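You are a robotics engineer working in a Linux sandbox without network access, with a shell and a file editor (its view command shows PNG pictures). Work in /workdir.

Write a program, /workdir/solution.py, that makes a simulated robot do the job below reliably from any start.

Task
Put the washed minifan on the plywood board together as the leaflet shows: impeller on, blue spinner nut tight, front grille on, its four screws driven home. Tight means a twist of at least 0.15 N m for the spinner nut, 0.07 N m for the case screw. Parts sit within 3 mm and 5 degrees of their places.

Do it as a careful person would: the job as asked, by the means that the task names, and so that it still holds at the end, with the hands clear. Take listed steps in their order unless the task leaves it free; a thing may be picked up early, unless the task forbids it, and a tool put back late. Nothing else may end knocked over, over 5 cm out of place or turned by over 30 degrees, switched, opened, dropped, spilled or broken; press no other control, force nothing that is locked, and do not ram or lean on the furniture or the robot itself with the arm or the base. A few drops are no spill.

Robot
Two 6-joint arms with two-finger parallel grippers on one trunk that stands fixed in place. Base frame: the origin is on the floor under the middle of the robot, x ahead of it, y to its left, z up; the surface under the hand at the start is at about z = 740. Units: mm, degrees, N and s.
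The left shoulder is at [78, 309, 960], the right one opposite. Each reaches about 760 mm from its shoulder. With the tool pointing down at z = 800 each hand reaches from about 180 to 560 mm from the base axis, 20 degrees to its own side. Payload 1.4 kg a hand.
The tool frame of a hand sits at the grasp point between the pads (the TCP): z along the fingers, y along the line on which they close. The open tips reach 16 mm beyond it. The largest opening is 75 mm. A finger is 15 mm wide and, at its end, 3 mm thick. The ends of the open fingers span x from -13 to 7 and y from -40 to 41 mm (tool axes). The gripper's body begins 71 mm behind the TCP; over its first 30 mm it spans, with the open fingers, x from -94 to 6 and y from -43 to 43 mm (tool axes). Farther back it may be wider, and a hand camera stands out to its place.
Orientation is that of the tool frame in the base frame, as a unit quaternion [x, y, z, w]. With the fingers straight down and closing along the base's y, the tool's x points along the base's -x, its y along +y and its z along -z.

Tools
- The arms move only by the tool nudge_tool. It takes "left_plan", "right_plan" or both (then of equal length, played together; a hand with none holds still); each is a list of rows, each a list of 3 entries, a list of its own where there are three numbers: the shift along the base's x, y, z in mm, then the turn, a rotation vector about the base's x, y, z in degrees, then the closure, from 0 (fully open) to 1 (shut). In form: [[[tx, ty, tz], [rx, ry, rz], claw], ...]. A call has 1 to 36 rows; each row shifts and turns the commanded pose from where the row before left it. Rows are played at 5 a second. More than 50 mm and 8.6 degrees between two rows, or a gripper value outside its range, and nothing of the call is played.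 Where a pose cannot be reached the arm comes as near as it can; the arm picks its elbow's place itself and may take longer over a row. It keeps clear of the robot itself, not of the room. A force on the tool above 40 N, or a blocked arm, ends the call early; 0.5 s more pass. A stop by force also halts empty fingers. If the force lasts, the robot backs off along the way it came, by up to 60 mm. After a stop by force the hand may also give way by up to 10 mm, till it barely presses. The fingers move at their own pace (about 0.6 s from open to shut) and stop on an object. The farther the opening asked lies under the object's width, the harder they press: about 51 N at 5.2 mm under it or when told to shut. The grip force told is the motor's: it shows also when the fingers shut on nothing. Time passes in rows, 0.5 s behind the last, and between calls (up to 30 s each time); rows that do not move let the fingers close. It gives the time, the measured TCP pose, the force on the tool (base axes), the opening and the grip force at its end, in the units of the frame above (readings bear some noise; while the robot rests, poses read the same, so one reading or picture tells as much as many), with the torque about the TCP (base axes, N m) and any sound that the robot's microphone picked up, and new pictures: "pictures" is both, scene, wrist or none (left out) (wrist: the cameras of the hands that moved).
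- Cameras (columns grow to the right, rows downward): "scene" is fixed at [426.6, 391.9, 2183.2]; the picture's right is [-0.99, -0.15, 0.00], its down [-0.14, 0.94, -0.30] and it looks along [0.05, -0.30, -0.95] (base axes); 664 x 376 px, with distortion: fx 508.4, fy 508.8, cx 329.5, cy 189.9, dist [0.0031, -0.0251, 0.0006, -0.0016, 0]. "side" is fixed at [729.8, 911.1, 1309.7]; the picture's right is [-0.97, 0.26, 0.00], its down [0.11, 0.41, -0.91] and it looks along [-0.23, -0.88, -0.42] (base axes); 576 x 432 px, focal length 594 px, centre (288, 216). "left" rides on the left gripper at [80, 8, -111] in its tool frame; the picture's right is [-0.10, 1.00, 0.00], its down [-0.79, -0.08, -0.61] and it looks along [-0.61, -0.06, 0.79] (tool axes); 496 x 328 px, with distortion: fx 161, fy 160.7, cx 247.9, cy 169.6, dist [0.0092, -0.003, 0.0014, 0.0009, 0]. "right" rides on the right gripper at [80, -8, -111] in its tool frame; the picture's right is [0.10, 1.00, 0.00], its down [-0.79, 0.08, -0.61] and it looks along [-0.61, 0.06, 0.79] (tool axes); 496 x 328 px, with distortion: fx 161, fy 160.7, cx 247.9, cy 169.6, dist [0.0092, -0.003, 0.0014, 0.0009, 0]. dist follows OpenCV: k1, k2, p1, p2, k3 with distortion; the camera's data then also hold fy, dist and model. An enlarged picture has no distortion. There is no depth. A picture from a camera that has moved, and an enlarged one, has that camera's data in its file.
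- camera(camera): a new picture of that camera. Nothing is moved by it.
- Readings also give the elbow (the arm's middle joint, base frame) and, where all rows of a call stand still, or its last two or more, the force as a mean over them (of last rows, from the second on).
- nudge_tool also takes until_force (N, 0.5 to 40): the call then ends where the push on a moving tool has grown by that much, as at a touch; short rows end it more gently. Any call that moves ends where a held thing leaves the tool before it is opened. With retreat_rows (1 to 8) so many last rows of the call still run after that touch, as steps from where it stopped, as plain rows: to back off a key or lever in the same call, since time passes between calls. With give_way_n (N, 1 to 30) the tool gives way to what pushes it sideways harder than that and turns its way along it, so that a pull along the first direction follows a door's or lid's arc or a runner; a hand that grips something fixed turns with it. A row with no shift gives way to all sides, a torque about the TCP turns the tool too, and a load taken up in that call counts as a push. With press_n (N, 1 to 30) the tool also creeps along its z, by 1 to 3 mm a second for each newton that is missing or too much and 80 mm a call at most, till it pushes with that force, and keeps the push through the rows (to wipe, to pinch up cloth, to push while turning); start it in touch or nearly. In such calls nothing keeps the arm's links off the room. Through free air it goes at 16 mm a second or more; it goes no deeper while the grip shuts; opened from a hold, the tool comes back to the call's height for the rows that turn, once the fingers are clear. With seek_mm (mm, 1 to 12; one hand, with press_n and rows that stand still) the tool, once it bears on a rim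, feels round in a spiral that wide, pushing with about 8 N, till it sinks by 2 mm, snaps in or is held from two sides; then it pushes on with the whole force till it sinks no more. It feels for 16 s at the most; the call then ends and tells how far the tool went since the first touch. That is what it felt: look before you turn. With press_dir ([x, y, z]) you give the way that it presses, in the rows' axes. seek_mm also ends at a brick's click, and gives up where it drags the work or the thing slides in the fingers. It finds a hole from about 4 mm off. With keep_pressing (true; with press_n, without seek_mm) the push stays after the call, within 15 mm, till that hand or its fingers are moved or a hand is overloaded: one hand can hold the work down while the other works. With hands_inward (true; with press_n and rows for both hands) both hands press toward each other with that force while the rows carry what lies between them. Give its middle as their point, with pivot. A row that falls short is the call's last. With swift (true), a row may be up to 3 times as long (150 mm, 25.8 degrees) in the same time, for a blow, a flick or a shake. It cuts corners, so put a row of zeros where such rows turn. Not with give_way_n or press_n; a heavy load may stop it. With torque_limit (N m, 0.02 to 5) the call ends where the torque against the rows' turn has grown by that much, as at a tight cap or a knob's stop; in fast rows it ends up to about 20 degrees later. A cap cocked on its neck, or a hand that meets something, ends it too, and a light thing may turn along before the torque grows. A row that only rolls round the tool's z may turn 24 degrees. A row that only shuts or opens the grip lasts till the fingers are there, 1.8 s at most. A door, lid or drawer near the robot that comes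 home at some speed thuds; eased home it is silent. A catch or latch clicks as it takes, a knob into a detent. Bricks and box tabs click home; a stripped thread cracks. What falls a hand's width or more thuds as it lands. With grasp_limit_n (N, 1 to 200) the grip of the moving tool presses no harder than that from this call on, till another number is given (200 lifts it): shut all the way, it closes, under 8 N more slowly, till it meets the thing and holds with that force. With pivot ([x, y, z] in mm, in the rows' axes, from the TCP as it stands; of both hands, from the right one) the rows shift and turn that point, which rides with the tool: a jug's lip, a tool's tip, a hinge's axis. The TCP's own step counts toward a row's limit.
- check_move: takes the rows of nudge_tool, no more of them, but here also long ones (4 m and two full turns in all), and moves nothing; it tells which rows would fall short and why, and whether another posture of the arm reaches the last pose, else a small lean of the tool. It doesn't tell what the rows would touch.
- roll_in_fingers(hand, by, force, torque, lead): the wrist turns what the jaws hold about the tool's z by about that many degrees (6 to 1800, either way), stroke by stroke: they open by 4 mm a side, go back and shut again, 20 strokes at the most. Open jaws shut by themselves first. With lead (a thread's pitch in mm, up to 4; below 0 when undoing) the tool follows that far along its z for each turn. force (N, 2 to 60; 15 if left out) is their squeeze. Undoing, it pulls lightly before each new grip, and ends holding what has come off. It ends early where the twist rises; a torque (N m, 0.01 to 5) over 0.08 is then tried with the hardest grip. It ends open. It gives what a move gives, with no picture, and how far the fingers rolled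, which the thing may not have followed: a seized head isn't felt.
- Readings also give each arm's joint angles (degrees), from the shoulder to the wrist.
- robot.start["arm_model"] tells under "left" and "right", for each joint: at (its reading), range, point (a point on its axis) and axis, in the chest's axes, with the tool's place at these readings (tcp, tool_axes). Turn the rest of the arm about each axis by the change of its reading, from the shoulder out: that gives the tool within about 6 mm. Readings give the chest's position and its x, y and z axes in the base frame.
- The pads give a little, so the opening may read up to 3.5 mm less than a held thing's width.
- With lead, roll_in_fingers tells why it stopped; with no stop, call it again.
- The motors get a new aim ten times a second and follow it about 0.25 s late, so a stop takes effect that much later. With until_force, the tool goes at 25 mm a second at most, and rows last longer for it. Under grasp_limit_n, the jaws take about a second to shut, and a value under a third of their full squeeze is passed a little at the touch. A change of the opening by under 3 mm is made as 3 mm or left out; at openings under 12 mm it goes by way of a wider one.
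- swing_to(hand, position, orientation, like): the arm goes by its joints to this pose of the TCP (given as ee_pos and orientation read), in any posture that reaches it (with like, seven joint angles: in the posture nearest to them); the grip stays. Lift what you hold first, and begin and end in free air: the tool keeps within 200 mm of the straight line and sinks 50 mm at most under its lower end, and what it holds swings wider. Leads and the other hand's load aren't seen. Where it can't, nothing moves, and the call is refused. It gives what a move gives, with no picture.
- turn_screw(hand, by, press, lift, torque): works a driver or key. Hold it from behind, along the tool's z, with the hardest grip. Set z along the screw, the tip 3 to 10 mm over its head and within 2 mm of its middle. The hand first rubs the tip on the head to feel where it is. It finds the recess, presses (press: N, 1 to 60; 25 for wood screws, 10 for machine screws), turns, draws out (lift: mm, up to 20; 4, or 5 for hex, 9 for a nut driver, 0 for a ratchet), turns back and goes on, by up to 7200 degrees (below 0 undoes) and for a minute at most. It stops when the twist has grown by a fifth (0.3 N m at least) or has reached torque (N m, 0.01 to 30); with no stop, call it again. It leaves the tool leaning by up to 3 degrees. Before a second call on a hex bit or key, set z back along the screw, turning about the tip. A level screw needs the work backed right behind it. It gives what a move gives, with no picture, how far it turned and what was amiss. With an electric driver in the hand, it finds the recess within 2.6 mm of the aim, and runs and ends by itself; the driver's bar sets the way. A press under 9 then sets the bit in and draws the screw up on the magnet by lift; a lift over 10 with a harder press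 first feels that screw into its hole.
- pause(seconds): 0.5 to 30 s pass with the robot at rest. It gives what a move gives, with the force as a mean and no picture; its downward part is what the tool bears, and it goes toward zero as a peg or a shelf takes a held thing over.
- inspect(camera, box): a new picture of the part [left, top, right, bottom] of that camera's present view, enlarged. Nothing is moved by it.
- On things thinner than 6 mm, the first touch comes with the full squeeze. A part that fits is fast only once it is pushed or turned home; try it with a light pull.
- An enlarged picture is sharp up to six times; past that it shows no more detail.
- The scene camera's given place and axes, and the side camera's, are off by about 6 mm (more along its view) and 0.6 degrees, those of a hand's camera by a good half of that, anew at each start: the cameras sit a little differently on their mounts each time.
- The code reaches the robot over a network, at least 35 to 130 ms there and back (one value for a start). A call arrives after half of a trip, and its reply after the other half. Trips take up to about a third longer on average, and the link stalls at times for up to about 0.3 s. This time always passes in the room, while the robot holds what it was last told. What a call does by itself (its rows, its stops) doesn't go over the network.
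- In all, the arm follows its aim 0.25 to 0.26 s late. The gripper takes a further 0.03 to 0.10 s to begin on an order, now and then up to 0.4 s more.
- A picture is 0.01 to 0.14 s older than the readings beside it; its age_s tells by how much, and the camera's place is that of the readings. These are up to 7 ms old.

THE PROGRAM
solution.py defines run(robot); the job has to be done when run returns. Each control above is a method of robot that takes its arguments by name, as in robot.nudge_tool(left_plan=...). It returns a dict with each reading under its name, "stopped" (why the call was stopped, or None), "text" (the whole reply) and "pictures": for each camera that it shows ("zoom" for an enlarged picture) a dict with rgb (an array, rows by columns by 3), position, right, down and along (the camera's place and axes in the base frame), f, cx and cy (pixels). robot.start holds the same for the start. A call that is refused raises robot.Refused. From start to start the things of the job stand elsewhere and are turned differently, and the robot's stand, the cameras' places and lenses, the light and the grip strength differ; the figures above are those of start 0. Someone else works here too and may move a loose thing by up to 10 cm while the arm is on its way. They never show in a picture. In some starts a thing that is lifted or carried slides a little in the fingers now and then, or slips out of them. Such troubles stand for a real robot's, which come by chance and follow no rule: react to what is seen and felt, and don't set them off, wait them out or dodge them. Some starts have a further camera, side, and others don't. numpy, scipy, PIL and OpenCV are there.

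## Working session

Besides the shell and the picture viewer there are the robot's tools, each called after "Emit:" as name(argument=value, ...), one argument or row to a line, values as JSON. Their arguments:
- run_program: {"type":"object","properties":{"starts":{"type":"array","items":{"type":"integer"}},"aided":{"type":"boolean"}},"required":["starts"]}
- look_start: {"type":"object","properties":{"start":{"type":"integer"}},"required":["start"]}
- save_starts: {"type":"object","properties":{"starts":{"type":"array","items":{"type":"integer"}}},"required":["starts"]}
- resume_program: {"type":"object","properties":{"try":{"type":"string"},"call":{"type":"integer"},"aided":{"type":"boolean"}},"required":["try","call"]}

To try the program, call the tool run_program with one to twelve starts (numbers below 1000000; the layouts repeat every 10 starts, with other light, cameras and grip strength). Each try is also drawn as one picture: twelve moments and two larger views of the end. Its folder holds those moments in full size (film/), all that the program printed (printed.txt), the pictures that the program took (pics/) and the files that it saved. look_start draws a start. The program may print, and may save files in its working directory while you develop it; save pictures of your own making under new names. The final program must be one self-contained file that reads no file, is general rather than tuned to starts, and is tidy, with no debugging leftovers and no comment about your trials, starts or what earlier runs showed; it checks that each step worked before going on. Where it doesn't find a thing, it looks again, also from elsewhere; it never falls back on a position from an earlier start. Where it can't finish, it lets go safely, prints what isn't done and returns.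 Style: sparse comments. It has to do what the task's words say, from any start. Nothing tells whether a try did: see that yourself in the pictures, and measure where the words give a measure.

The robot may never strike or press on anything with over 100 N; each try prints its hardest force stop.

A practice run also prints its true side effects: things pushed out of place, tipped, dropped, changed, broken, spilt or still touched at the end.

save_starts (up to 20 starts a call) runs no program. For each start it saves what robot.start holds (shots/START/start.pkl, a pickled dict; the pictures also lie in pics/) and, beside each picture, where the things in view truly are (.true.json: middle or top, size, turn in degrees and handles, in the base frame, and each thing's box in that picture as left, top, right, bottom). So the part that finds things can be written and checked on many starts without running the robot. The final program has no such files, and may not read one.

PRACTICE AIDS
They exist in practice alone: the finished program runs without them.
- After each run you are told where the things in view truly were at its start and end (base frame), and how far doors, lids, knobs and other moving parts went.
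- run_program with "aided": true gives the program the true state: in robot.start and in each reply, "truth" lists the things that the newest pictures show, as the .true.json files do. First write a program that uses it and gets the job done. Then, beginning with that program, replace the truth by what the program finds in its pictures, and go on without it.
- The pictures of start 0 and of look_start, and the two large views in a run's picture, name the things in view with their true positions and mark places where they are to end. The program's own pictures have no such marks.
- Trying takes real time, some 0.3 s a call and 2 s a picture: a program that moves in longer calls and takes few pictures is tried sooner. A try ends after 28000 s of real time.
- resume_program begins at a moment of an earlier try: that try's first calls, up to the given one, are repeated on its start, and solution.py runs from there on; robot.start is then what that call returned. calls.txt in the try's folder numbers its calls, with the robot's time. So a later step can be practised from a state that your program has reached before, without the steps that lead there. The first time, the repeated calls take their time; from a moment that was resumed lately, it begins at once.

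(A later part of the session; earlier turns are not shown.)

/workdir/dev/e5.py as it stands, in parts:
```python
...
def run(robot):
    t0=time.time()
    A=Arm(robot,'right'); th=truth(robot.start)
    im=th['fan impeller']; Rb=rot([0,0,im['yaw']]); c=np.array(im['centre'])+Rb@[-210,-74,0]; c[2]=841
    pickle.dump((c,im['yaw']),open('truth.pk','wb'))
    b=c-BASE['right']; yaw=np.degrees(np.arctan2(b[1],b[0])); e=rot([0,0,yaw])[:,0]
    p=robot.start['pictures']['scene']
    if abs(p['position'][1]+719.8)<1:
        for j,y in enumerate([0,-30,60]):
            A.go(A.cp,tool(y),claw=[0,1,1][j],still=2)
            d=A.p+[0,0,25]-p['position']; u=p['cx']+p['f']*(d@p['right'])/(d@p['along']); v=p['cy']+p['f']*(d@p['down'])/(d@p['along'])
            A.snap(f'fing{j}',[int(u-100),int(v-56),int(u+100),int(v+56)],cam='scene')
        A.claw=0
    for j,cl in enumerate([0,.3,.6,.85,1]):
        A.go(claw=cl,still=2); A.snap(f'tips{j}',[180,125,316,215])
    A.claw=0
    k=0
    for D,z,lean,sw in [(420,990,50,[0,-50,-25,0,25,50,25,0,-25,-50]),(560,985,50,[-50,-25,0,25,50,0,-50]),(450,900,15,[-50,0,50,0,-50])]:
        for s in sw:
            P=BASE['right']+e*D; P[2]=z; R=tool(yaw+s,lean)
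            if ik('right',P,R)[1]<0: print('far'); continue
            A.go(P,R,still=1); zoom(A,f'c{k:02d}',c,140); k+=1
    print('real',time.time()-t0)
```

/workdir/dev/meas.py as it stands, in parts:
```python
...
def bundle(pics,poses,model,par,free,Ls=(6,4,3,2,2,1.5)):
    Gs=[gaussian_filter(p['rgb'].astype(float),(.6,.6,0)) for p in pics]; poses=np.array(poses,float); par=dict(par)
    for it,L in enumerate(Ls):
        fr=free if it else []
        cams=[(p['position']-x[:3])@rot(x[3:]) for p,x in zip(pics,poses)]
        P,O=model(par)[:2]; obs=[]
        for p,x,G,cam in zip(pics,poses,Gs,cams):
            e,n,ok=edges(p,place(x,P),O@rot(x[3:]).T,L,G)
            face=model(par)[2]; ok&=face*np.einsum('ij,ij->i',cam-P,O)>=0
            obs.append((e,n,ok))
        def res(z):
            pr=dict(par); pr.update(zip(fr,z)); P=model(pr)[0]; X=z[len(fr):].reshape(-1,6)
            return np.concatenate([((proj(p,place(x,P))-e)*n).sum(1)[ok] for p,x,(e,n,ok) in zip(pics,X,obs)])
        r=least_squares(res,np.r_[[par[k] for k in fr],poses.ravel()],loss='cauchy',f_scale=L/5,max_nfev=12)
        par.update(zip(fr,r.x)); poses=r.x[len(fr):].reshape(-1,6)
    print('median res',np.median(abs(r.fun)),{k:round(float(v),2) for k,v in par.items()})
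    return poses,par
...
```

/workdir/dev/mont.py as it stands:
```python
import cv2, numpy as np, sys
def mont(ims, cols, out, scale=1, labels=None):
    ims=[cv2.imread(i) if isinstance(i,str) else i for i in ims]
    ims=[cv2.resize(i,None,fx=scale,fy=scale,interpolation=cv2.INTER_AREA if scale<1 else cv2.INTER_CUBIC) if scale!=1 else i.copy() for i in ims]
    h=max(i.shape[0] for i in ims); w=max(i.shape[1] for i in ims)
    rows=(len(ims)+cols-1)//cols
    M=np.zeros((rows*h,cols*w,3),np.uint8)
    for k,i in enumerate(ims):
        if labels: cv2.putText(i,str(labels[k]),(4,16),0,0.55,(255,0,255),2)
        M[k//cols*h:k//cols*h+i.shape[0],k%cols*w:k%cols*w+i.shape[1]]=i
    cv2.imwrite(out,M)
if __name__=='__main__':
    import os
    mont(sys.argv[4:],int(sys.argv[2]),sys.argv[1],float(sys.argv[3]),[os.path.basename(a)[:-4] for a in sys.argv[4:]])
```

View /workdir/v/a.png

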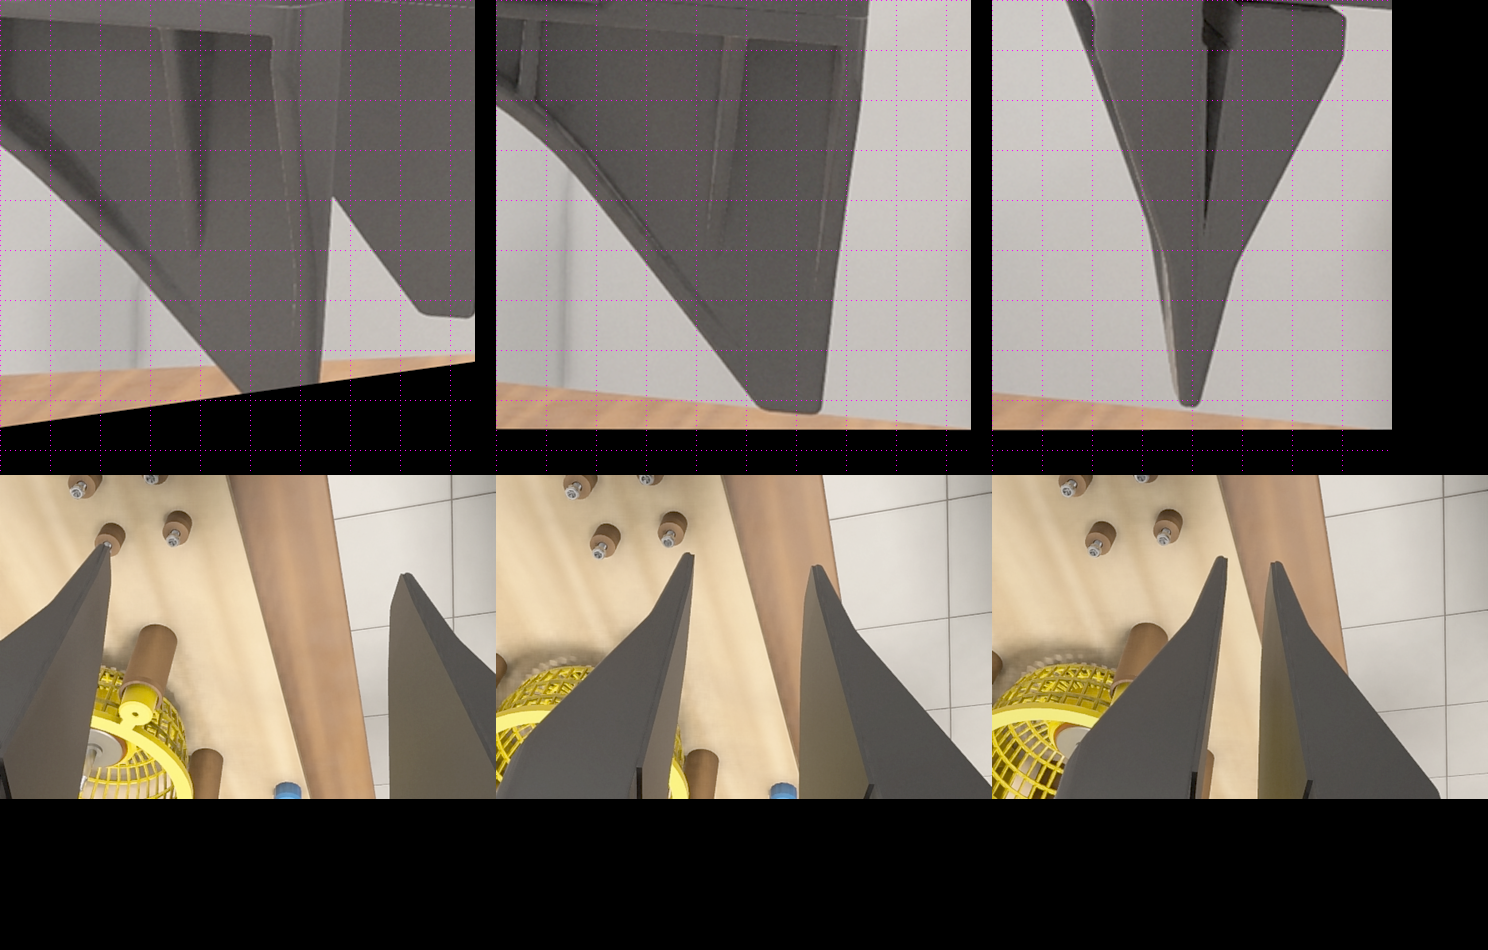

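```bash
cd /workdir; mkdir -p src; cat > src/a_geom.py <<'E'
import cv2
import numpy as np
from scipy.optimize import least_squares
from scipy.spatial.transform import Rotation

# Units: mm, degrees, N. A pose is a 4 x 4 matrix.
X, Y, Z = np.eye(3)


def norm(v):
    return float(np.linalg.norm(v))


def unit(v):
    return np.asarray(v, float) / np.linalg.norm(v, axis=-1, keepdims=True)


def rot(v):
    return Rotation.from_rotvec(np.radians(v)).as_matrix()


def rotvec(R):
    return np.degrees(Rotation.from_matrix(R[:3, :3]).as_rotvec())


def pose(p=(0, 0, 0), R=np.eye(3)):
    T = np.eye(4)
    T[:3, :3], T[:3, 3] = R, p
    return T


def shift(x=0, y=0, z=0):
    return pose((x, y, z))


def spin(angle):
    return pose(R=rot(Z * angle))


def inv(T):
    return np.linalg.inv(T)


def at(T, points):
    return np.asarray(points, float) @ T[:3, :3].T + T[:3, 3]


def stepped(T, x):
    return T @ pose(x[:3], rot(x[3:]))


def offset(A, B):
    """The shift and turn, in the axes of A, that lead from A to B."""
    D = inv(A) @ B
    return np.r_[D[:3, 3], rotvec(D)]


def heading(v):
    return float(np.degrees(np.arctan2(v[1], v[0])))


def between(a, b):
    return float(np.degrees(np.arccos(np.clip(unit(a) @ unit(b), -1, 1))))


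def wrap(angle, period=360):
    return (angle + period / 2) % period - period / 2


def leaning(yaw, lean):
    """Tool axes with level jaws, the fingers leaning from straight down toward yaw."""
    return rot(Z * yaw) @ rot(-Y * lean) @ np.diag([-1.0, 1, -1])
E
cat > src/b_vision.py <<'E'


# ---------------------------------------------------------------- pictures

class Shot:
    """An undistorted picture with its camera's pose."""

    def __init__(self, picture, camera=None):
        self.rgb = np.asarray(picture["rgb"], np.float32)
        self.f, self.centre = picture["f"], np.array([picture["cx"], picture["cy"]])
        if camera is None:
            axes = np.column_stack([picture[k] for k in ("right", "down", "along")])
            camera = pose(picture["position"], Rotation.from_matrix(axes).as_matrix())
        self.camera = camera
        self.free = np.ones(self.rgb.shape[:2], np.uint8)
        self.cache = {}

    def local(self, points):
        return (points - self.camera[:3, 3]) @ self.camera[:3, :3]

    def pixel(self, points):
        q = self.local(points)
        return self.centre + self.f * q[..., :2] / np.maximum(q[..., 2:], 1)

    def ray(self, pixel):
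        d = (np.asarray(pixel, float) - self.centre) / self.f
        return np.concatenate([d, np.ones_like(d[..., :1])], -1) @ self.camera[:3, :3].T

    def on_plane(self, pixel, frame, z):
        """Where the pixel's ray meets the height z of frame, in that frame."""
        eye, d = at(inv(frame), self.camera[:3, 3]), self.ray(pixel) @ frame[:3, :3]
        return eye + d * (z - eye[2]) / d[..., 2:]

    def hide(self, points):
        hull = cv2.convexHull(np.clip(self.pixel(points), -3000, 3000).astype(np.int32))
        cv2.fillConvexPoly(self.free, hull, 0)

    def sees(self, pixel):
        u, v = np.round(pixel[..., 0]).astype(int), np.round(pixel[..., 1]).astype(int)
        h, w = self.free.shape
        return (u > 2) & (u < w - 3) & (v > 2) & (v < h - 3) & (self.free[v.clip(0, h - 1), u.clip(0, w - 1)] > 0)

    def tone(self, name, blur=0.7):
        """A grey picture in which one kind of surface is bright, in light and in shadow."""
        if (name, blur) not in self.cache:
            r, g, b = np.moveaxis(self.rgb, 2, 0)
            top, bottom = {
                "yellow": lambda: (np.maximum(np.minimum(r, g) - b, 0) + 15, 0 * r + 1),
                "light": lambda: (g + 15, 0 * r + 1),
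                "dark": lambda: (0 * r + 1, np.maximum(r, g) + 25),
                "blue": lambda: (b + 12, r + 12),
                "red": lambda: (r + 8, g + 8),
                "brown": lambda: (r + 8, (g + 8) ** 1.5),
            }[name]()
            smooth = [cv2.GaussianBlur(a, (0, 0), 0.7) for a in (top, bottom)]
            image = np.log(smooth[0] / smooth[1])
            self.cache[name, blur] = cv2.GaussianBlur(image, (0, 0), blur) if blur > 0.7 else image
        return self.cache[name, blur]


def sample(image, pixel):
    pixel = np.asarray(pixel, np.float32)
    flat = pixel.reshape(-1, pixel.shape[-2], 2)
    out = cv2.remap(image, flat[..., 0], flat[..., 1], cv2.INTER_LINEAR, borderMode=cv2.BORDER_REPLICATE)
    return out.reshape(pixel.shape[:-1] + image.shape[2:])


class Outline:
    """Points on a thing's edges. At each, its tone falls toward the direction out."""

    def __init__(self, eye):
        self.eye, self.parts = eye, []

    def add(self, points, along, out, tone, signed=True, weight=1.0):
        along, out = np.broadcast_to(along, points.shape), np.broadcast_to(out, points.shape)
        n = len(points)
        self.parts.append((points, along, out, np.full(n, tone, "U8"), np.full(n, signed), np.full(n, weight)))

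    def ring(self, centre, radius, n, tone, side=0, hole=False, keep=None, slope=0.0, **how):
        """side: 1 for the half that faces the eye, -1 for the other half."""
        a = (np.arange(n) + 0.5) * 2 * np.pi / n
        out = np.c_[np.cos(a), np.sin(a), 0 * a]
        points = np.asarray(centre, float) + radius * out
        shown = side * np.einsum("ij,ij->i", self.eye - points, out + slope * Z) >= 0
        if keep is not None:
            shown &= keep(points)
        self.add(points[shown], np.cross(Z, out[shown]), out[shown] * (-1 if hole else 1), tone, **how)

    def line(self, a, b, n, out, tone, **how):
        self.add(np.linspace(a, b, n), unit(np.subtract(b, a)), np.asarray(out, float), tone, **how)

    def flanks(self, centre, radius, z0, z1, n, tone, **how):
        """The two side lines of an upright cylinder."""
        centre = np.array([centre[0], centre[1], 0.0])
        toward = (self.eye - centre) * (1, 1, 0)
        if norm(toward) > 1.2 * radius:
            for sign in (1, -1):
                out = rot(Z * sign * np.degrees(np.arccos(radius / norm(toward)))) @ unit(toward)
                self.line(centre + radius * out + z0 * Z, centre + radius * out + z1 * Z, n, out, tone, **how)


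def in_sight(eye, points, centre, radius, z0, z1, inner=0.0):
    """Whether the lines from the eye to the points pass clear of an upright cylinder or tube."""
    heights = np.linspace(z0, z1, 6)[:, None]
    t = (heights - points[:, 2]) / (eye[2] - points[:, 2])
    r = np.linalg.norm(points[:, :2] + t[..., None] * (eye - points)[:, :2] - centre[:2], axis=2)
    return ~((t > 1e-4) & (r < radius) & (r >= inner)).any(0)


class Edges:
    """An outline as one shot shows it with the thing at a given pose."""

    def __init__(self, shot, model, T, margin=0):
        outline = Outline(at(inv(T), shot.camera[:3, 3]))
        model(outline)
        points, along, out, tone, signed, weight = (np.concatenate(a) for a in zip(*outline.parts))
        pixel = shot.pixel(at(T, points))
        tangent = shot.pixel(at(T, points + 0.1 * along)) - pixel + 1e-9
        normal = unit(tangent[:, ::-1] * (1, -1))
        normal *= np.sign(((shot.pixel(at(T, points + 0.1 * out)) - pixel) * normal).sum(1) + 1e-12)[:, None]
        size = np.array(shot.free.shape[::-1])
        shown = (abs(pixel - size / 2) < size / 2 + margin).all(1) if margin else shot.sees(pixel)
        self.share = shown.mean()
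        self.points, self.pixel, self.normal = points[shown], pixel[shown], normal[shown]
        self.tone, self.signed, self.weight = tone[shown], signed[shown], weight[shown]

    def fall(self, shot, pixel, span, blur):
        """How much the tone falls across each edge, for pixel[edge, candidate]."""
        result = np.zeros(pixel.shape[:2], np.float32)
        for name in set(self.tone):
            k = self.tone == name
            image, step = shot.tone(name, blur), self.normal[k, None] * span
            result[k] = sample(image, pixel[k] - step) - sample(image, pixel[k] + step)
        return np.where(self.signed[:, None], result, abs(result)) * shot.sees(pixel)

    def nearest(self, shot, reach):
        """The offset of the best edge along each normal, and whether there is one."""
        s = np.arange(-reach - 1, reach + 1.01, 0.5)
        g = self.fall(shot, self.pixel[:, None] + self.normal[:, None] * s[:, None], 1.0, 0.7)
        peak = (g[:, 1:-1] >= g[:, :-2]) & (g[:, 1:-1] > g[:, 2:]) & (g[:, 1:-1] > 0.035)
        merit = peak * np.tanh(g[:, 1:-1] / 0.25) * np.exp(-(s[1:-1] / reach) ** 2)
        k, i = merit.argmax(1) + 1, np.arange(len(g))
        a, b, c = g[i, k - 1], g[i, k], g[i, k + 1]
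        return s[k] + 0.25 * (a - c) / np.minimum(a - 2 * b + c, -1e-6), merit.max(1) > 0, b


class Fit:
    """The pose of an outline in a shot. spread is the doubt of the guess, along and about its axes."""

    def __init__(self, shot, model, guess, spread, tries=1):
        self.shot, self.model, self.guess = shot, model, guess
        self.spread = np.repeat(spread, 3).astype(float) if len(spread) == 2 else np.array(spread, float)
        self.pose, self.score, self.merit, self.count = guess, 0.0, -1.0, 0
        self.information = np.zeros((6, 6))
        for start in self.starts(tries):
            self.refine(start)

    def starts(self, tries):
        shot, found = self.shot, []
        first = Edges(shot, self.model, self.guess, 40)
        if len(first.points) < 8:
            return []
        middle = at(self.guess, first.points.mean(0))
        depth = shot.local(middle)[2]
        reach = 2.5 * shot.f / depth * (self.spread[:3].max() + np.radians(self.spread[3:5].max()) * 20)
        blur = float(np.clip(np.ceil(reach / 18), 1, 4))
        line = np.arange(-min(reach // blur, 36), min(reach // blur, 36) + 1) * blur
        grid = np.stack(np.meshgrid(line, line), -1).reshape(-1, 2)
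        random, ray = np.random.default_rng(0), unit(middle - shot.camera[:3, 3])
        for k in range(tries):
            x = random.normal(size=6) * self.spread * (k > 0)
            T = stepped(self.guess, x)
            T[:3, 3] = self.guess[:3, 3] + ray * (ray @ (T[:3, 3] - self.guess[:3, 3]))
            edges = Edges(shot, self.model, T, 40)
            if len(edges.points) < 8:
                continue
            merit = edges.weight @ np.tanh(edges.fall(shot, edges.pixel[:, None] + grid, blur, blur) / 0.25)
            merit *= np.exp(-0.25 * (grid ** 2).sum(1) / reach ** 2)
            for _ in range(2):
                best = merit.argmax()
                found.append((merit[best], pose(shot.camera[:3, :2] @ grid[best] * depth / shot.f) @ T))
                merit[np.linalg.norm(grid - grid[best], axis=1) < 3 * blur] = -1e9
        return [self.guess] + [T for _, T in sorted(found, key=lambda item: -item[0])[:2 + tries // 3]]

    def refine(self, T):
        shot, prior = self.shot, np.diag(self.spread ** -2)
        for reach in (7, 6, 4.5, 3.5, 2.5, 2, 1.5):
            edges = Edges(shot, self.model, T)
            if len(edges.points) < 8:
                return
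            away, found, strength = edges.nearest(shot, reach)
            slope = np.stack([((shot.pixel(at(stepped(T, 0.01 * e), edges.points)) - edges.pixel) * edges.normal).sum(1)
                              for e in np.eye(6)], 1) / 0.01
            x, before, noise = np.zeros(6), offset(self.guess, T), max(reach / 4, 0.5)
            for _ in range(4):
                w = found * edges.weight / (1 + ((away - slope @ x) / noise) ** 2) / noise ** 2 / 3
                information = slope.T @ (w[:, None] * slope)
                x = np.linalg.solve(information + prior, slope.T @ (w * away) - prior @ before)
            T = stepped(T, x)
        close = found * np.exp(-((away - slope @ x) / 1.2) ** 2) * edges.weight
        merit = close @ np.tanh(abs(strength) / 0.15) - 0.5 * ((before / self.spread) ** 2).sum()
        if merit > self.merit:
            self.pose, self.merit, self.information = T, merit, information
            self.score, self.count = close.sum() / edges.weight.sum(), len(close)
E
cat > src/c_parts.py <<'E'


# ---------------------------------------------------------------- the parts
# Each part's frame has z up and its origin on the axis.

HOLES = 76.1 * np.array([[-1, 1, 0], [1, 1, 0], [1, -1, 0], [-1, -1, 0]])
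RIM_HEIGHT = 87.0
EAR = 7.0


def cage(o):
    """Origin at the height of the rim's top."""
    off_bosses = lambda p: np.linalg.norm(p[:, None, :2] - HOLES[:, :2], axis=2).min(1) > 18
    o.ring((0, 0, 0), 80, 90, "yellow", hole=True)
    o.ring((0, 0, 0), 92, 100, "yellow", keep=off_bosses)
    for hole in HOLES:
        o.ring(hole - 0.6 * Z, 2.2, 8, "yellow", hole=True)
        o.ring(hole - 1.5 * Z, 12, 20, "yellow", keep=lambda p: np.hypot(p[:, 0], p[:, 1]) > 99)


def grille(o):
    """Origin in the face that rests on the cage's rim."""
    clear = lambda p: in_sight(o.eye, p, 0 * Z, 98, 5, 16) & (np.hypot(p[:, 0], p[:, 1]) > 101)
    past_knob = lambda p: in_sight(o.eye, p, 0 * Z, 23, 18, 35)
    o.ring((0, 0, 17), 79.8, 90, "yellow", hole=True, keep=past_knob)
    o.ring((0, 0, 17), 94, 90, "yellow", keep=past_knob, signed=False, weight=0.5)
    o.ring((0, 0, 12), 99, 90, "yellow", side=1, slope=1, keep=past_knob, signed=False, weight=0.5)
    o.ring((0, 0, 34.3), 17, 24, "yellow", hole=True)
    o.ring((0, 0, 34.3), 4.7, 10, "blue")
    for hole in HOLES:
        o.ring(hole + EAR * Z, 2.9, 10, "yellow", hole=True, keep=clear)
        o.ring(hole + 5 * Z, 26, 36, "yellow", side=1, slope=1, keep=clear, signed=False)
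E
cat > dev/vz.py <<'E'
import sys,json,pickle,glob,os,time
sys.path.insert(0,'/workdir/dev')
from mont import mont
for f in sorted(glob.glob('/workdir/src/[a-c]_*.py')): exec(compile(open(f).read(),f,'exec'))
np.set_printoptions(precision=2,suppress=True,linewidth=170)
def overlay(shot,items,s=1.5,gamma=1):
    im=np.ascontiguousarray((255*(shot.rgb[...,::-1]/255)**gamma).astype(np.uint8)); im[shot.free==0]//=2
    im=cv2.resize(im,None,fx=s,fy=s,interpolation=cv2.INTER_CUBIC)
    for (model,T),col in zip(items,[(255,0,255),(255,255,0),(0,0,255)]):
        for u,v in (Edges(shot,model,T).pixel+.5)*s-.5: cv2.circle(im,(int(u*16),int(v*16)),14,col,-1,cv2.LINE_AA,4)
    return im
E
cat > dev/t1.py <<'E'
exec(open('/workdir/dev/vz.py').read())
ims=[]
for st in [7,0,4,13]:
    r=f'runs/007_start{st}/'; c,yaw=pickle.load(open(r+'truth.pk','rb')); G=pose(c,rot(Z*yaw)); out=[]
    for f in sorted(glob.glob(r+'c??.pkl')):
        d=pickle.load(open(f,'rb')); s=Shot(d['pic']); t=time.time(); F=Fit(s,cage,G,(12,3),24)
        out.append((d,F.pose,F.score,F.information))
        print(st,f[-7:-4],'%.2f %3d'%(F.score,F.count),offset(G,F.pose),np.sqrt(np.diag(np.linalg.inv(F.information+1e-6*np.eye(6)))),'%.1fs'%(time.time()-t)) if st in (7,13) else 0
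        if F.score<.6: ims.append(overlay(s,[(cage,F.pose)],1))
    pickle.dump((G,out),open(f'v/fit{st}.pkl','wb'))
print(len(ims))
if ims: mont(ims[:8],4,'v/a.png',.8)
E
python3 dev/t1.py
```

```text
7 c00 0.53 270 [ -1.69  -7.27 -21.47  -3.5   -0.48   0.82] [0.33 0.38 0.28 0.09 0.09 0.1 ] 0.3s
7 c01 0.55 270 [  4.53  -1.74 -19.81  -3.32  -0.69   0.28] [0.16 0.33 0.22 0.09 0.08 0.1 ] 0.3s
7 c02 0.51 270 [  2.35  -2.25 -21.23  -3.21  -0.65   0.48] [0.26 0.41 0.28 0.1  0.09 0.11] 0.3s
7 c03 0.53 270 [ -0.08  -6.13 -21.14  -3.51  -0.45   0.7 ] [0.32 0.38 0.28 0.09 0.09 0.1 ] 0.3s
7 c04 0.56 270 [ -1.14  -9.51 -19.47  -3.73  -0.12   0.64] [0.32 0.29 0.25 0.09 0.09 0.09] 0.3s
7 c05 0.56 236 [ -0.44 -11.74 -15.12  -3.84   0.05   0.26] [0.4  0.24 0.3  0.11 0.11 0.1 ] 0.3s
7 c06 0.58 270 [ -3.11 -11.09 -19.    -3.76  -0.09   0.88] [0.32 0.28 0.25 0.09 0.08 0.09] 0.4s
7 c07 0.52 270 [ -0.97  -6.89 -21.01  -3.46  -0.48   0.8 ] [0.33 0.39 0.28 0.1  0.09 0.1 ] 0.4s
7 c08 0.52 270 [  0.79  -3.41 -21.52  -3.24  -0.62   0.63] [0.26 0.4  0.27 0.09 0.09 0.11] 0.4s
7 c09 0.53 270 [  4.23  -1.6  -19.98  -3.27  -0.69   0.28] [0.16 0.33 0.23 0.09 0.09 0.1 ] 0.3s
7 c10 0.80 148 [  6.26   0.57 -11.71  -2.58  -0.61  -0.07] [0.39 0.79 0.34 0.4  0.26 0.3 ] 0.2s
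7 c11 0.79 153 [  3.88  -0.31 -12.86  -2.53  -0.57   0.21] [0.38 0.65 0.31 0.37 0.24 0.28] 0.4s
7 c12 0.66 173 [  1.95  -2.92 -12.47  -2.98  -0.59   0.39] [0.38 0.3  0.28 0.24 0.23 0.3 ] 0.4s
7 c13 0.65 148 [  2.57  -7.19 -11.33  -3.11   0.34   0.46] [1.1  0.35 0.4  0.32 0.48 0.36] 0.3s
7 c14 0.68 147 [ 2.83 -7.96 -5.84 -3.55  0.43  0.29] [0.79 0.38 0.41 0.3  0.43 0.32] 0.3s
7 c15 0.68 173 [  0.37  -4.35 -12.84  -2.95  -0.67   0.43] [0.36 0.31 0.28 0.23 0.24 0.3 ] 0.4s
7 c16 0.83 147 [  3.97  -1.27 -11.54  -2.4   -0.48   0.16] [0.4  0.79 0.34 0.39 0.27 0.31] 0.3s
7 c17 0.37 270 [  4.02   0.52 -16.91  -3.24  -3.18  -0.53] [0.17 0.31 0.23 0.13 0.13 0.15] 0.3s
7 c18 0.32 270 [ 9.59 -4.57 -7.7  -3.1  -1.34 -1.75] [0.44 0.42 0.37 0.16 0.15 0.14] 0.3s
7 c19 0.53 270 [  4.81  -4.89 -14.13  -4.    -0.21  -0.52] [0.23 0.19 0.23 0.12 0.11 0.1 ] 0.3s
7 c20 0.34 270 [  4.69  -2.37 -13.03  -4.    -0.18  -0.54] [0.59 0.55 0.52 0.17 0.17 0.14] 0.3s
7 c21 0.49 270 [  4.35   0.9  -12.54  -3.57   0.03  -0.63] [0.15 0.29 0.22 0.11 0.11 0.12] 0.3s
13 c00 0.41 270 [-2.11  7.95 -1.18  1.65 -1.46 -1.56] [0.53 0.53 0.32 0.1  0.11 0.19] 0.3s
13 c01 0.32 270 [-7.75  3.25 -2.36  0.84 -1.09 -0.14] [0.36 0.57 0.33 0.12 0.12 0.23] 0.3s
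13 c02 0.33 270 [-2.55  7.56 -1.77  1.18 -1.07 -1.56] [0.47 0.63 0.35 0.11 0.13 0.21] 0.3s
13 c03 0.37 270 [-2.05  8.49 -0.99  1.67 -1.35 -1.02] [0.55 0.57 0.35 0.11 0.11 0.18] 0.3s
13 c04 0.36 270 [-3.19  9.97 -1.94  2.31 -1.71  3.82] [0.6  0.58 0.37 0.11 0.11 0.24] 0.3s
13 c05 0.33 270 [-5.66  9.93 -5.12  3.22 -1.5   0.06] [0.61 0.41 0.36 0.12 0.13 0.19] 0.3s
13 c06 0.35 270 [-5.26  8.12 -2.    2.41 -1.71  3.73] [0.64 0.58 0.38 0.12 0.11 0.27] 0.3s
13 c07 0.35 270 [-3.33  6.68 -1.22  1.67 -1.42 -0.99] [0.54 0.54 0.34 0.12 0.12 0.18] 0.3s
13 c08 0.38 270 [-4.46  5.96 -2.51  1.18 -1.11 -1.18] [0.47 0.64 0.35 0.11 0.11 0.16] 0.3s
13 c09 0.36 270 [-7.75  3.   -2.68  0.89 -1.   -0.69] [0.37 0.56 0.31 0.11 0.12 0.17] 0.3s
13 c10 0.54 270 [-4.39  3.32  6.16  1.76 -0.84 -0.25] [0.14 0.23 0.2  0.1  0.11 0.1 ] 0.3s
13 c11 0.52 270 [-3.35  5.08  6.67  2.05 -0.9  -0.76] [0.22 0.33 0.27 0.11 0.1  0.11] 0.3s
13 c12 0.34 270 [-3.36  6.58 -1.05  1.6  -1.28 -0.21] [0.29 0.31 0.3  0.14 0.14 0.17] 0.3s
13 c13 0.32 270 [-4.49  8.44  0.55 -0.35 -0.3  -0.36] [0.32 0.31 0.31 0.13 0.14 0.14] 0.3s
13 c14 0.55 212 [-6.34  8.75  2.71  3.73 -0.6  -0.  ] [0.33 0.17 0.26 0.13 0.13 0.12] 0.5s
13 c15 0.33 270 [-4.44  5.16  2.21 -0.8  -1.32 -0.47] [0.32 0.38 0.29 0.11 0.14 0.13] 0.3s
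13 c16 0.58 270 [-7.08  1.41  5.8   1.82 -0.92 -0.02] [0.14 0.22 0.19 0.09 0.1  0.1 ] 0.3s
13 c17 0.31 270 [ 12.68 -10.75  -5.53  -3.31  -2.93   1.65] [0.37 0.61 0.33 0.12 0.13 0.18] 0.3s
13 c18 0.32 270 [-11.5   -1.27  -5.88   1.86  -0.89   2.02] [0.55 0.61 0.38 0.14 0.14 0.19] 0.3s
13 c19 0.38 270 [ -5.01 -10.62   4.09   0.59  -3.84   4.86] [0.59 0.44 0.32 0.11 0.12 0.16] 0.3s
13 c20 0.33 270 [-16.58   3.2   -7.39   3.41   0.04   0.25] [0.65 0.66 0.47 0.14 0.14 0.18] 0.3s
13 c21 0.30 270 [-23.01   3.81 -13.4    2.65   0.52  -0.34] [0.39 0.53 0.38 0.14 0.15 0.22] 0.3s
57
```

```bash
cd /workdir; ls; ls dev src runs; cat src/a_geom.py src/b_vision.py src/c_parts.py
```

```text
__pycache__
dev
pics
runs
shots
solution.py
src
start0
v
dev:
e1.py
e2.py
e3.py
e4.py
e5.py
kin.py
lib0.py
meas.py
mk.sh
mont.py
t1.py
vz.py

runs:
002_start4
002_start7
003_start0
004_start0
005_start0
006_start2
007_start0
007_start13
007_start4
007_start7

src:
a_geom.py
b_vision.py
c_parts.py
import cv2
import numpy as np
from scipy.optimize import least_squares
from scipy.spatial.transform import Rotation

# Units: mm, degrees, N. A pose is a 4 x 4 matrix.
X, Y, Z = np.eye(3)


def norm(v):
    return float(np.linalg.norm(v))


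def unit(v):
    return np.asarray(v, float) / np.linalg.norm(v, axis=-1, keepdims=True)


def rot(v):
    return Rotation.from_rotvec(np.radians(v)).as_matrix()


def rotvec(R):
    return np.degrees(Rotation.from_matrix(R[:3, :3]).as_rotvec())


def pose(p=(0, 0, 0), R=np.eye(3)):
    T = np.eye(4)
    T[:3, :3], T[:3, 3] = R, p
    return T


def shift(x=0, y=0, z=0):
    return pose((x, y, z))


def spin(angle):
    return pose(R=rot(Z * angle))


def inv(T):
    return np.linalg.inv(T)


def at(T, points):
    return np.asarray(points, float) @ T[:3, :3].T + T[:3, 3]


def stepped(T, x):
    return T @ pose(x[:3], rot(x[3:]))


def offset(A, B):
    """The shift and turn, in the axes of A, that lead from A to B."""
    D = inv(A) @ B
    return np.r_[D[:3, 3], rotvec(D)]


def heading(v):
    return float(np.degrees(np.arctan2(v[1], v[0])))


def between(a, b):
    return float(np.degrees(np.arccos(np.clip(unit(a) @ unit(b), -1, 1))))


def wrap(angle, period=360):
    return (angle + period / 2) % period - period / 2


def leaning(yaw, lean):
    """Tool axes with level jaws, the fingers leaning from straight down toward yaw."""
    return rot(Z * yaw) @ rot(-Y * lean) @ np.diag([-1.0, 1, -1])


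# ---------------------------------------------------------------- pictures

class Shot:
    """An undistorted picture with its camera's pose."""

    def __init__(self, picture, camera=None):
        self.rgb = np.asarray(picture["rgb"], np.float32)
        self.f, self.centre = picture["f"], np.array([picture["cx"], picture["cy"]])
        if camera is None:
            axes = np.column_stack([picture[k] for k in ("right", "down", "along")])
            camera = pose(picture["position"], Rotation.from_matrix(axes).as_matrix())
        self.camera = camera
        self.free = np.ones(self.rgb.shape[:2], np.uint8)
        self.cache = {}

    def local(self, points):
        return (points - self.camera[:3, 3]) @ self.camera[:3, :3]

    def pixel(self, points):
        q = self.local(points)
        return self.centre + self.f * q[..., :2] / np.maximum(q[..., 2:], 1)

    def ray(self, pixel):
        d = (np.asarray(pixel, float) - self.centre) / self.f
        return np.concatenate([d, np.ones_like(d[..., :1])], -1) @ self.camera[:3, :3].T

    def on_plane(self, pixel, frame, z):
        """Where the pixel's ray meets the height z of frame, in that frame."""
        eye, d = at(inv(frame), self.camera[:3, 3]), self.ray(pixel) @ frame[:3, :3]
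        return eye + d * (z - eye[2]) / d[..., 2:]

    def hide(self, points):
        hull = cv2.convexHull(np.clip(self.pixel(points), -3000, 3000).astype(np.int32))
        cv2.fillConvexPoly(self.free, hull, 0)

    def sees(self, pixel):
        u, v = np.round(pixel[..., 0]).astype(int), np.round(pixel[..., 1]).astype(int)
        h, w = self.free.shape
        return (u > 2) & (u < w - 3) & (v > 2) & (v < h - 3) & (self.free[v.clip(0, h - 1), u.clip(0, w - 1)] > 0)

    def tone(self, name, blur=0.7):
        """A grey picture in which one kind of surface is bright, in light and in shadow."""
        if (name, blur) not in self.cache:
            r, g, b = np.moveaxis(self.rgb, 2, 0)
            top, bottom = {
                "yellow": lambda: (np.maximum(np.minimum(r, g) - b, 0) + 15, 0 * r + 1),
                "light": lambda: (g + 15, 0 * r + 1),
                "dark": lambda: (0 * r + 1, np.maximum(r, g) + 25),
                "blue": lambda: (b + 12, r + 12),
                "red": lambda: (r + 8, g + 8),
                "brown": lambda: (r + 8, (g + 8) ** 1.5),
            }[name]()
            smooth = [cv2.GaussianBlur(a, (0, 0), 0.7) for a in (top, bottom)]
            image = np.log(smooth[0] / smooth[1])
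            self.cache[name, blur] = cv2.GaussianBlur(image, (0, 0), blur) if blur > 0.7 else image
        return self.cache[name, blur]


def sample(image, pixel):
    pixel = np.asarray(pixel, np.float32)
    flat = pixel.reshape(-1, pixel.shape[-2], 2)
    out = cv2.remap(image, flat[..., 0], flat[..., 1], cv2.INTER_LINEAR, borderMode=cv2.BORDER_REPLICATE)
    return out.reshape(pixel.shape[:-1] + image.shape[2:])


class Outline:
    """Points on a thing's edges. At each, its tone falls toward the direction out."""

    def __init__(self, eye):
        self.eye, self.parts = eye, []

    def add(self, points, along, out, tone, signed=True, weight=1.0):
        along, out = np.broadcast_to(along, points.shape), np.broadcast_to(out, points.shape)
        n = len(points)
        self.parts.append((points, along, out, np.full(n, tone, "U8"), np.full(n, signed), np.full(n, weight)))

    def ring(self, centre, radius, n, tone, side=0, hole=False, keep=None, slope=0.0, **how):
        """side: 1 for the half that faces the eye, -1 for the other half."""
        a = (np.arange(n) + 0.5) * 2 * np.pi / n
        out = np.c_[np.cos(a), np.sin(a), 0 * a]
        points = np.asarray(centre, float) + radius * out
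        shown = side * np.einsum("ij,ij->i", self.eye - points, out + slope * Z) >= 0
        if keep is not None:
            shown &= keep(points)
        self.add(points[shown], np.cross(Z, out[shown]), out[shown] * (-1 if hole else 1), tone, **how)

    def line(self, a, b, n, out, tone, **how):
        self.add(np.linspace(a, b, n), unit(np.subtract(b, a)), np.asarray(out, float), tone, **how)

    def flanks(self, centre, radius, z0, z1, n, tone, **how):
        """The two side lines of an upright cylinder."""
        centre = np.array([centre[0], centre[1], 0.0])
        toward = (self.eye - centre) * (1, 1, 0)
        if norm(toward) > 1.2 * radius:
            for sign in (1, -1):
                out = rot(Z * sign * np.degrees(np.arccos(radius / norm(toward)))) @ unit(toward)
                self.line(centre + radius * out + z0 * Z, centre + radius * out + z1 * Z, n, out, tone, **how)


def in_sight(eye, points, centre, radius, z0, z1, inner=0.0):
    """Whether the lines from the eye to the points pass clear of an upright cylinder or tube."""
    heights = np.linspace(z0, z1, 6)[:, None]
    t = (heights - points[:, 2]) / (eye[2] - points[:, 2])
    r = np.linalg.norm(points[:, :2] + t[..., None] * (eye - points)[:, :2] - centre[:2], axis=2)
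    return ~((t > 1e-4) & (r < radius) & (r >= inner)).any(0)


class Edges:
    """An outline as one shot shows it with the thing at a given pose."""

    def __init__(self, shot, model, T, margin=0):
        outline = Outline(at(inv(T), shot.camera[:3, 3]))
        model(outline)
        points, along, out, tone, signed, weight = (np.concatenate(a) for a in zip(*outline.parts))
        pixel = shot.pixel(at(T, points))
        tangent = shot.pixel(at(T, points + 0.1 * along)) - pixel + 1e-9
        normal = unit(tangent[:, ::-1] * (1, -1))
        normal *= np.sign(((shot.pixel(at(T, points + 0.1 * out)) - pixel) * normal).sum(1) + 1e-12)[:, None]
        size = np.array(shot.free.shape[::-1])
        shown = (abs(pixel - size / 2) < size / 2 + margin).all(1) if margin else shot.sees(pixel)
        self.share = shown.mean()
        self.points, self.pixel, self.normal = points[shown], pixel[shown], normal[shown]
        self.tone, self.signed, self.weight = tone[shown], signed[shown], weight[shown]

    def fall(self, shot, pixel, span, blur):
        """How much the tone falls across each edge, for pixel[edge, candidate]."""
        result = np.zeros(pixel.shape[:2], np.float32)
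        for name in set(self.tone):
            k = self.tone == name
            image, step = shot.tone(name, blur), self.normal[k, None] * span
            result[k] = sample(image, pixel[k] - step) - sample(image, pixel[k] + step)
        return np.where(self.signed[:, None], result, abs(result)) * shot.sees(pixel)

    def nearest(self, shot, reach):
        """The offset of the best edge along each normal, and whether there is one."""
        s = np.arange(-reach - 1, reach + 1.01, 0.5)
        g = self.fall(shot, self.pixel[:, None] + self.normal[:, None] * s[:, None], 1.0, 0.7)
        peak = (g[:, 1:-1] >= g[:, :-2]) & (g[:, 1:-1] > g[:, 2:]) & (g[:, 1:-1] > 0.035)
        merit = peak * np.tanh(g[:, 1:-1] / 0.25) * np.exp(-(s[1:-1] / reach) ** 2)
        k, i = merit.argmax(1) + 1, np.arange(len(g))
        a, b, c = g[i, k - 1], g[i, k], g[i, k + 1]
        return s[k] + 0.25 * (a - c) / np.minimum(a - 2 * b + c, -1e-6), merit.max(1) > 0, b


class Fit:
    """The pose of an outline in a shot. spread is the doubt of the guess, along and about its axes."""

    def __init__(self, shot, model, guess, spread, tries=1):
        self.shot, self.model, self.guess = shot, model, guess
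        self.spread = np.repeat(spread, 3).astype(float) if len(spread) == 2 else np.array(spread, float)
        self.pose, self.score, self.merit, self.count = guess, 0.0, -1.0, 0
        self.information = np.zeros((6, 6))
        for start in self.starts(tries):
            self.refine(start)

    def starts(self, tries):
        shot, found = self.shot, []
        first = Edges(shot, self.model, self.guess, 40)
        if len(first.points) < 8:
            return []
        middle = at(self.guess, first.points.mean(0))
        depth = shot.local(middle)[2]
        reach = 2.5 * shot.f / depth * (self.spread[:3].max() + np.radians(self.spread[3:5].max()) * 20)
        blur = float(np.clip(np.ceil(reach / 18), 1, 4))
        line = np.arange(-min(reach // blur, 36), min(reach // blur, 36) + 1) * blur
        grid = np.stack(np.meshgrid(line, line), -1).reshape(-1, 2)
        random, ray = np.random.default_rng(0), unit(middle - shot.camera[:3, 3])
        for k in range(tries):
            x = random.normal(size=6) * self.spread * (k > 0)
            T = stepped(self.guess, x)
            T[:3, 3] = self.guess[:3, 3] + ray * (ray @ (T[:3, 3] - self.guess[:3, 3]))
            edges = Edges(shot, self.model, T, 40)
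            if len(edges.points) < 8:
                continue
            merit = edges.weight @ np.tanh(edges.fall(shot, edges.pixel[:, None] + grid, blur, blur) / 0.25)
            merit *= np.exp(-0.25 * (grid ** 2).sum(1) / reach ** 2)
            for _ in range(2):
                best = merit.argmax()
                found.append((merit[best], pose(shot.camera[:3, :2] @ grid[best] * depth / shot.f) @ T))
                merit[np.linalg.norm(grid - grid[best], axis=1) < 3 * blur] = -1e9
        return [self.guess] + [T for _, T in sorted(found, key=lambda item: -item[0])[:2 + tries // 3]]

    def refine(self, T):
        shot, prior = self.shot, np.diag(self.spread ** -2)
        for reach in (7, 6, 4.5, 3.5, 2.5, 2, 1.5):
            edges = Edges(shot, self.model, T)
            if len(edges.points) < 8:
                return
            away, found, strength = edges.nearest(shot, reach)
            slope = np.stack([((shot.pixel(at(stepped(T, 0.01 * e), edges.points)) - edges.pixel) * edges.normal).sum(1)
                              for e in np.eye(6)], 1) / 0.01
            x, before, noise = np.zeros(6), offset(self.guess, T), max(reach / 4, 0.5)
            for _ in range(4):
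                w = found * edges.weight / (1 + ((away - slope @ x) / noise) ** 2) / noise ** 2 / 3
                information = slope.T @ (w[:, None] * slope)
                x = np.linalg.solve(information + prior, slope.T @ (w * away) - prior @ before)
            T = stepped(T, x)
        close = found * np.exp(-((away - slope @ x) / 1.2) ** 2) * edges.weight
        merit = close @ np.tanh(abs(strength) / 0.15) - 0.5 * ((before / self.spread) ** 2).sum()
        if merit > self.merit:
            self.pose, self.merit, self.information = T, merit, information
            self.score, self.count = close.sum() / edges.weight.sum(), len(close)


# ---------------------------------------------------------------- the parts
# Each part's frame has z up and its origin on the axis.

HOLES = 76.1 * np.array([[-1, 1, 0], [1, 1, 0], [1, -1, 0], [-1, -1, 0]])
RIM_HEIGHT = 87.0
EAR = 7.0


def cage(o):
    """Origin at the height of the rim's top."""
    off_bosses = lambda p: np.linalg.norm(p[:, None, :2] - HOLES[:, :2], axis=2).min(1) > 18
    o.ring((0, 0, 0), 80, 90, "yellow", hole=True)
    o.ring((0, 0, 0), 92, 100, "yellow", keep=off_bosses)
    for hole in HOLES:
        o.ring(hole - 0.6 * Z, 2.2, 8, "yellow", hole=True)
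        o.ring(hole - 1.5 * Z, 12, 20, "yellow", keep=lambda p: np.hypot(p[:, 0], p[:, 1]) > 99)


def grille(o):
    """Origin in the face that rests on the cage's rim."""
    clear = lambda p: in_sight(o.eye, p, 0 * Z, 98, 5, 16) & (np.hypot(p[:, 0], p[:, 1]) > 101)
    past_knob = lambda p: in_sight(o.eye, p, 0 * Z, 23, 18, 35)
    o.ring((0, 0, 17), 79.8, 90, "yellow", hole=True, keep=past_knob)
    o.ring((0, 0, 17), 94, 90, "yellow", keep=past_knob, signed=False, weight=0.5)
    o.ring((0, 0, 12), 99, 90, "yellow", side=1, slope=1, keep=past_knob, signed=False, weight=0.5)
    o.ring((0, 0, 34.3), 17, 24, "yellow", hole=True)
    o.ring((0, 0, 34.3), 4.7, 10, "blue")
    for hole in HOLES:
        o.ring(hole + EAR * Z, 2.9, 10, "yellow", hole=True, keep=clear)
        o.ring(hole + 5 * Z, 26, 36, "yellow", side=1, slope=1, keep=clear, signed=False)
```

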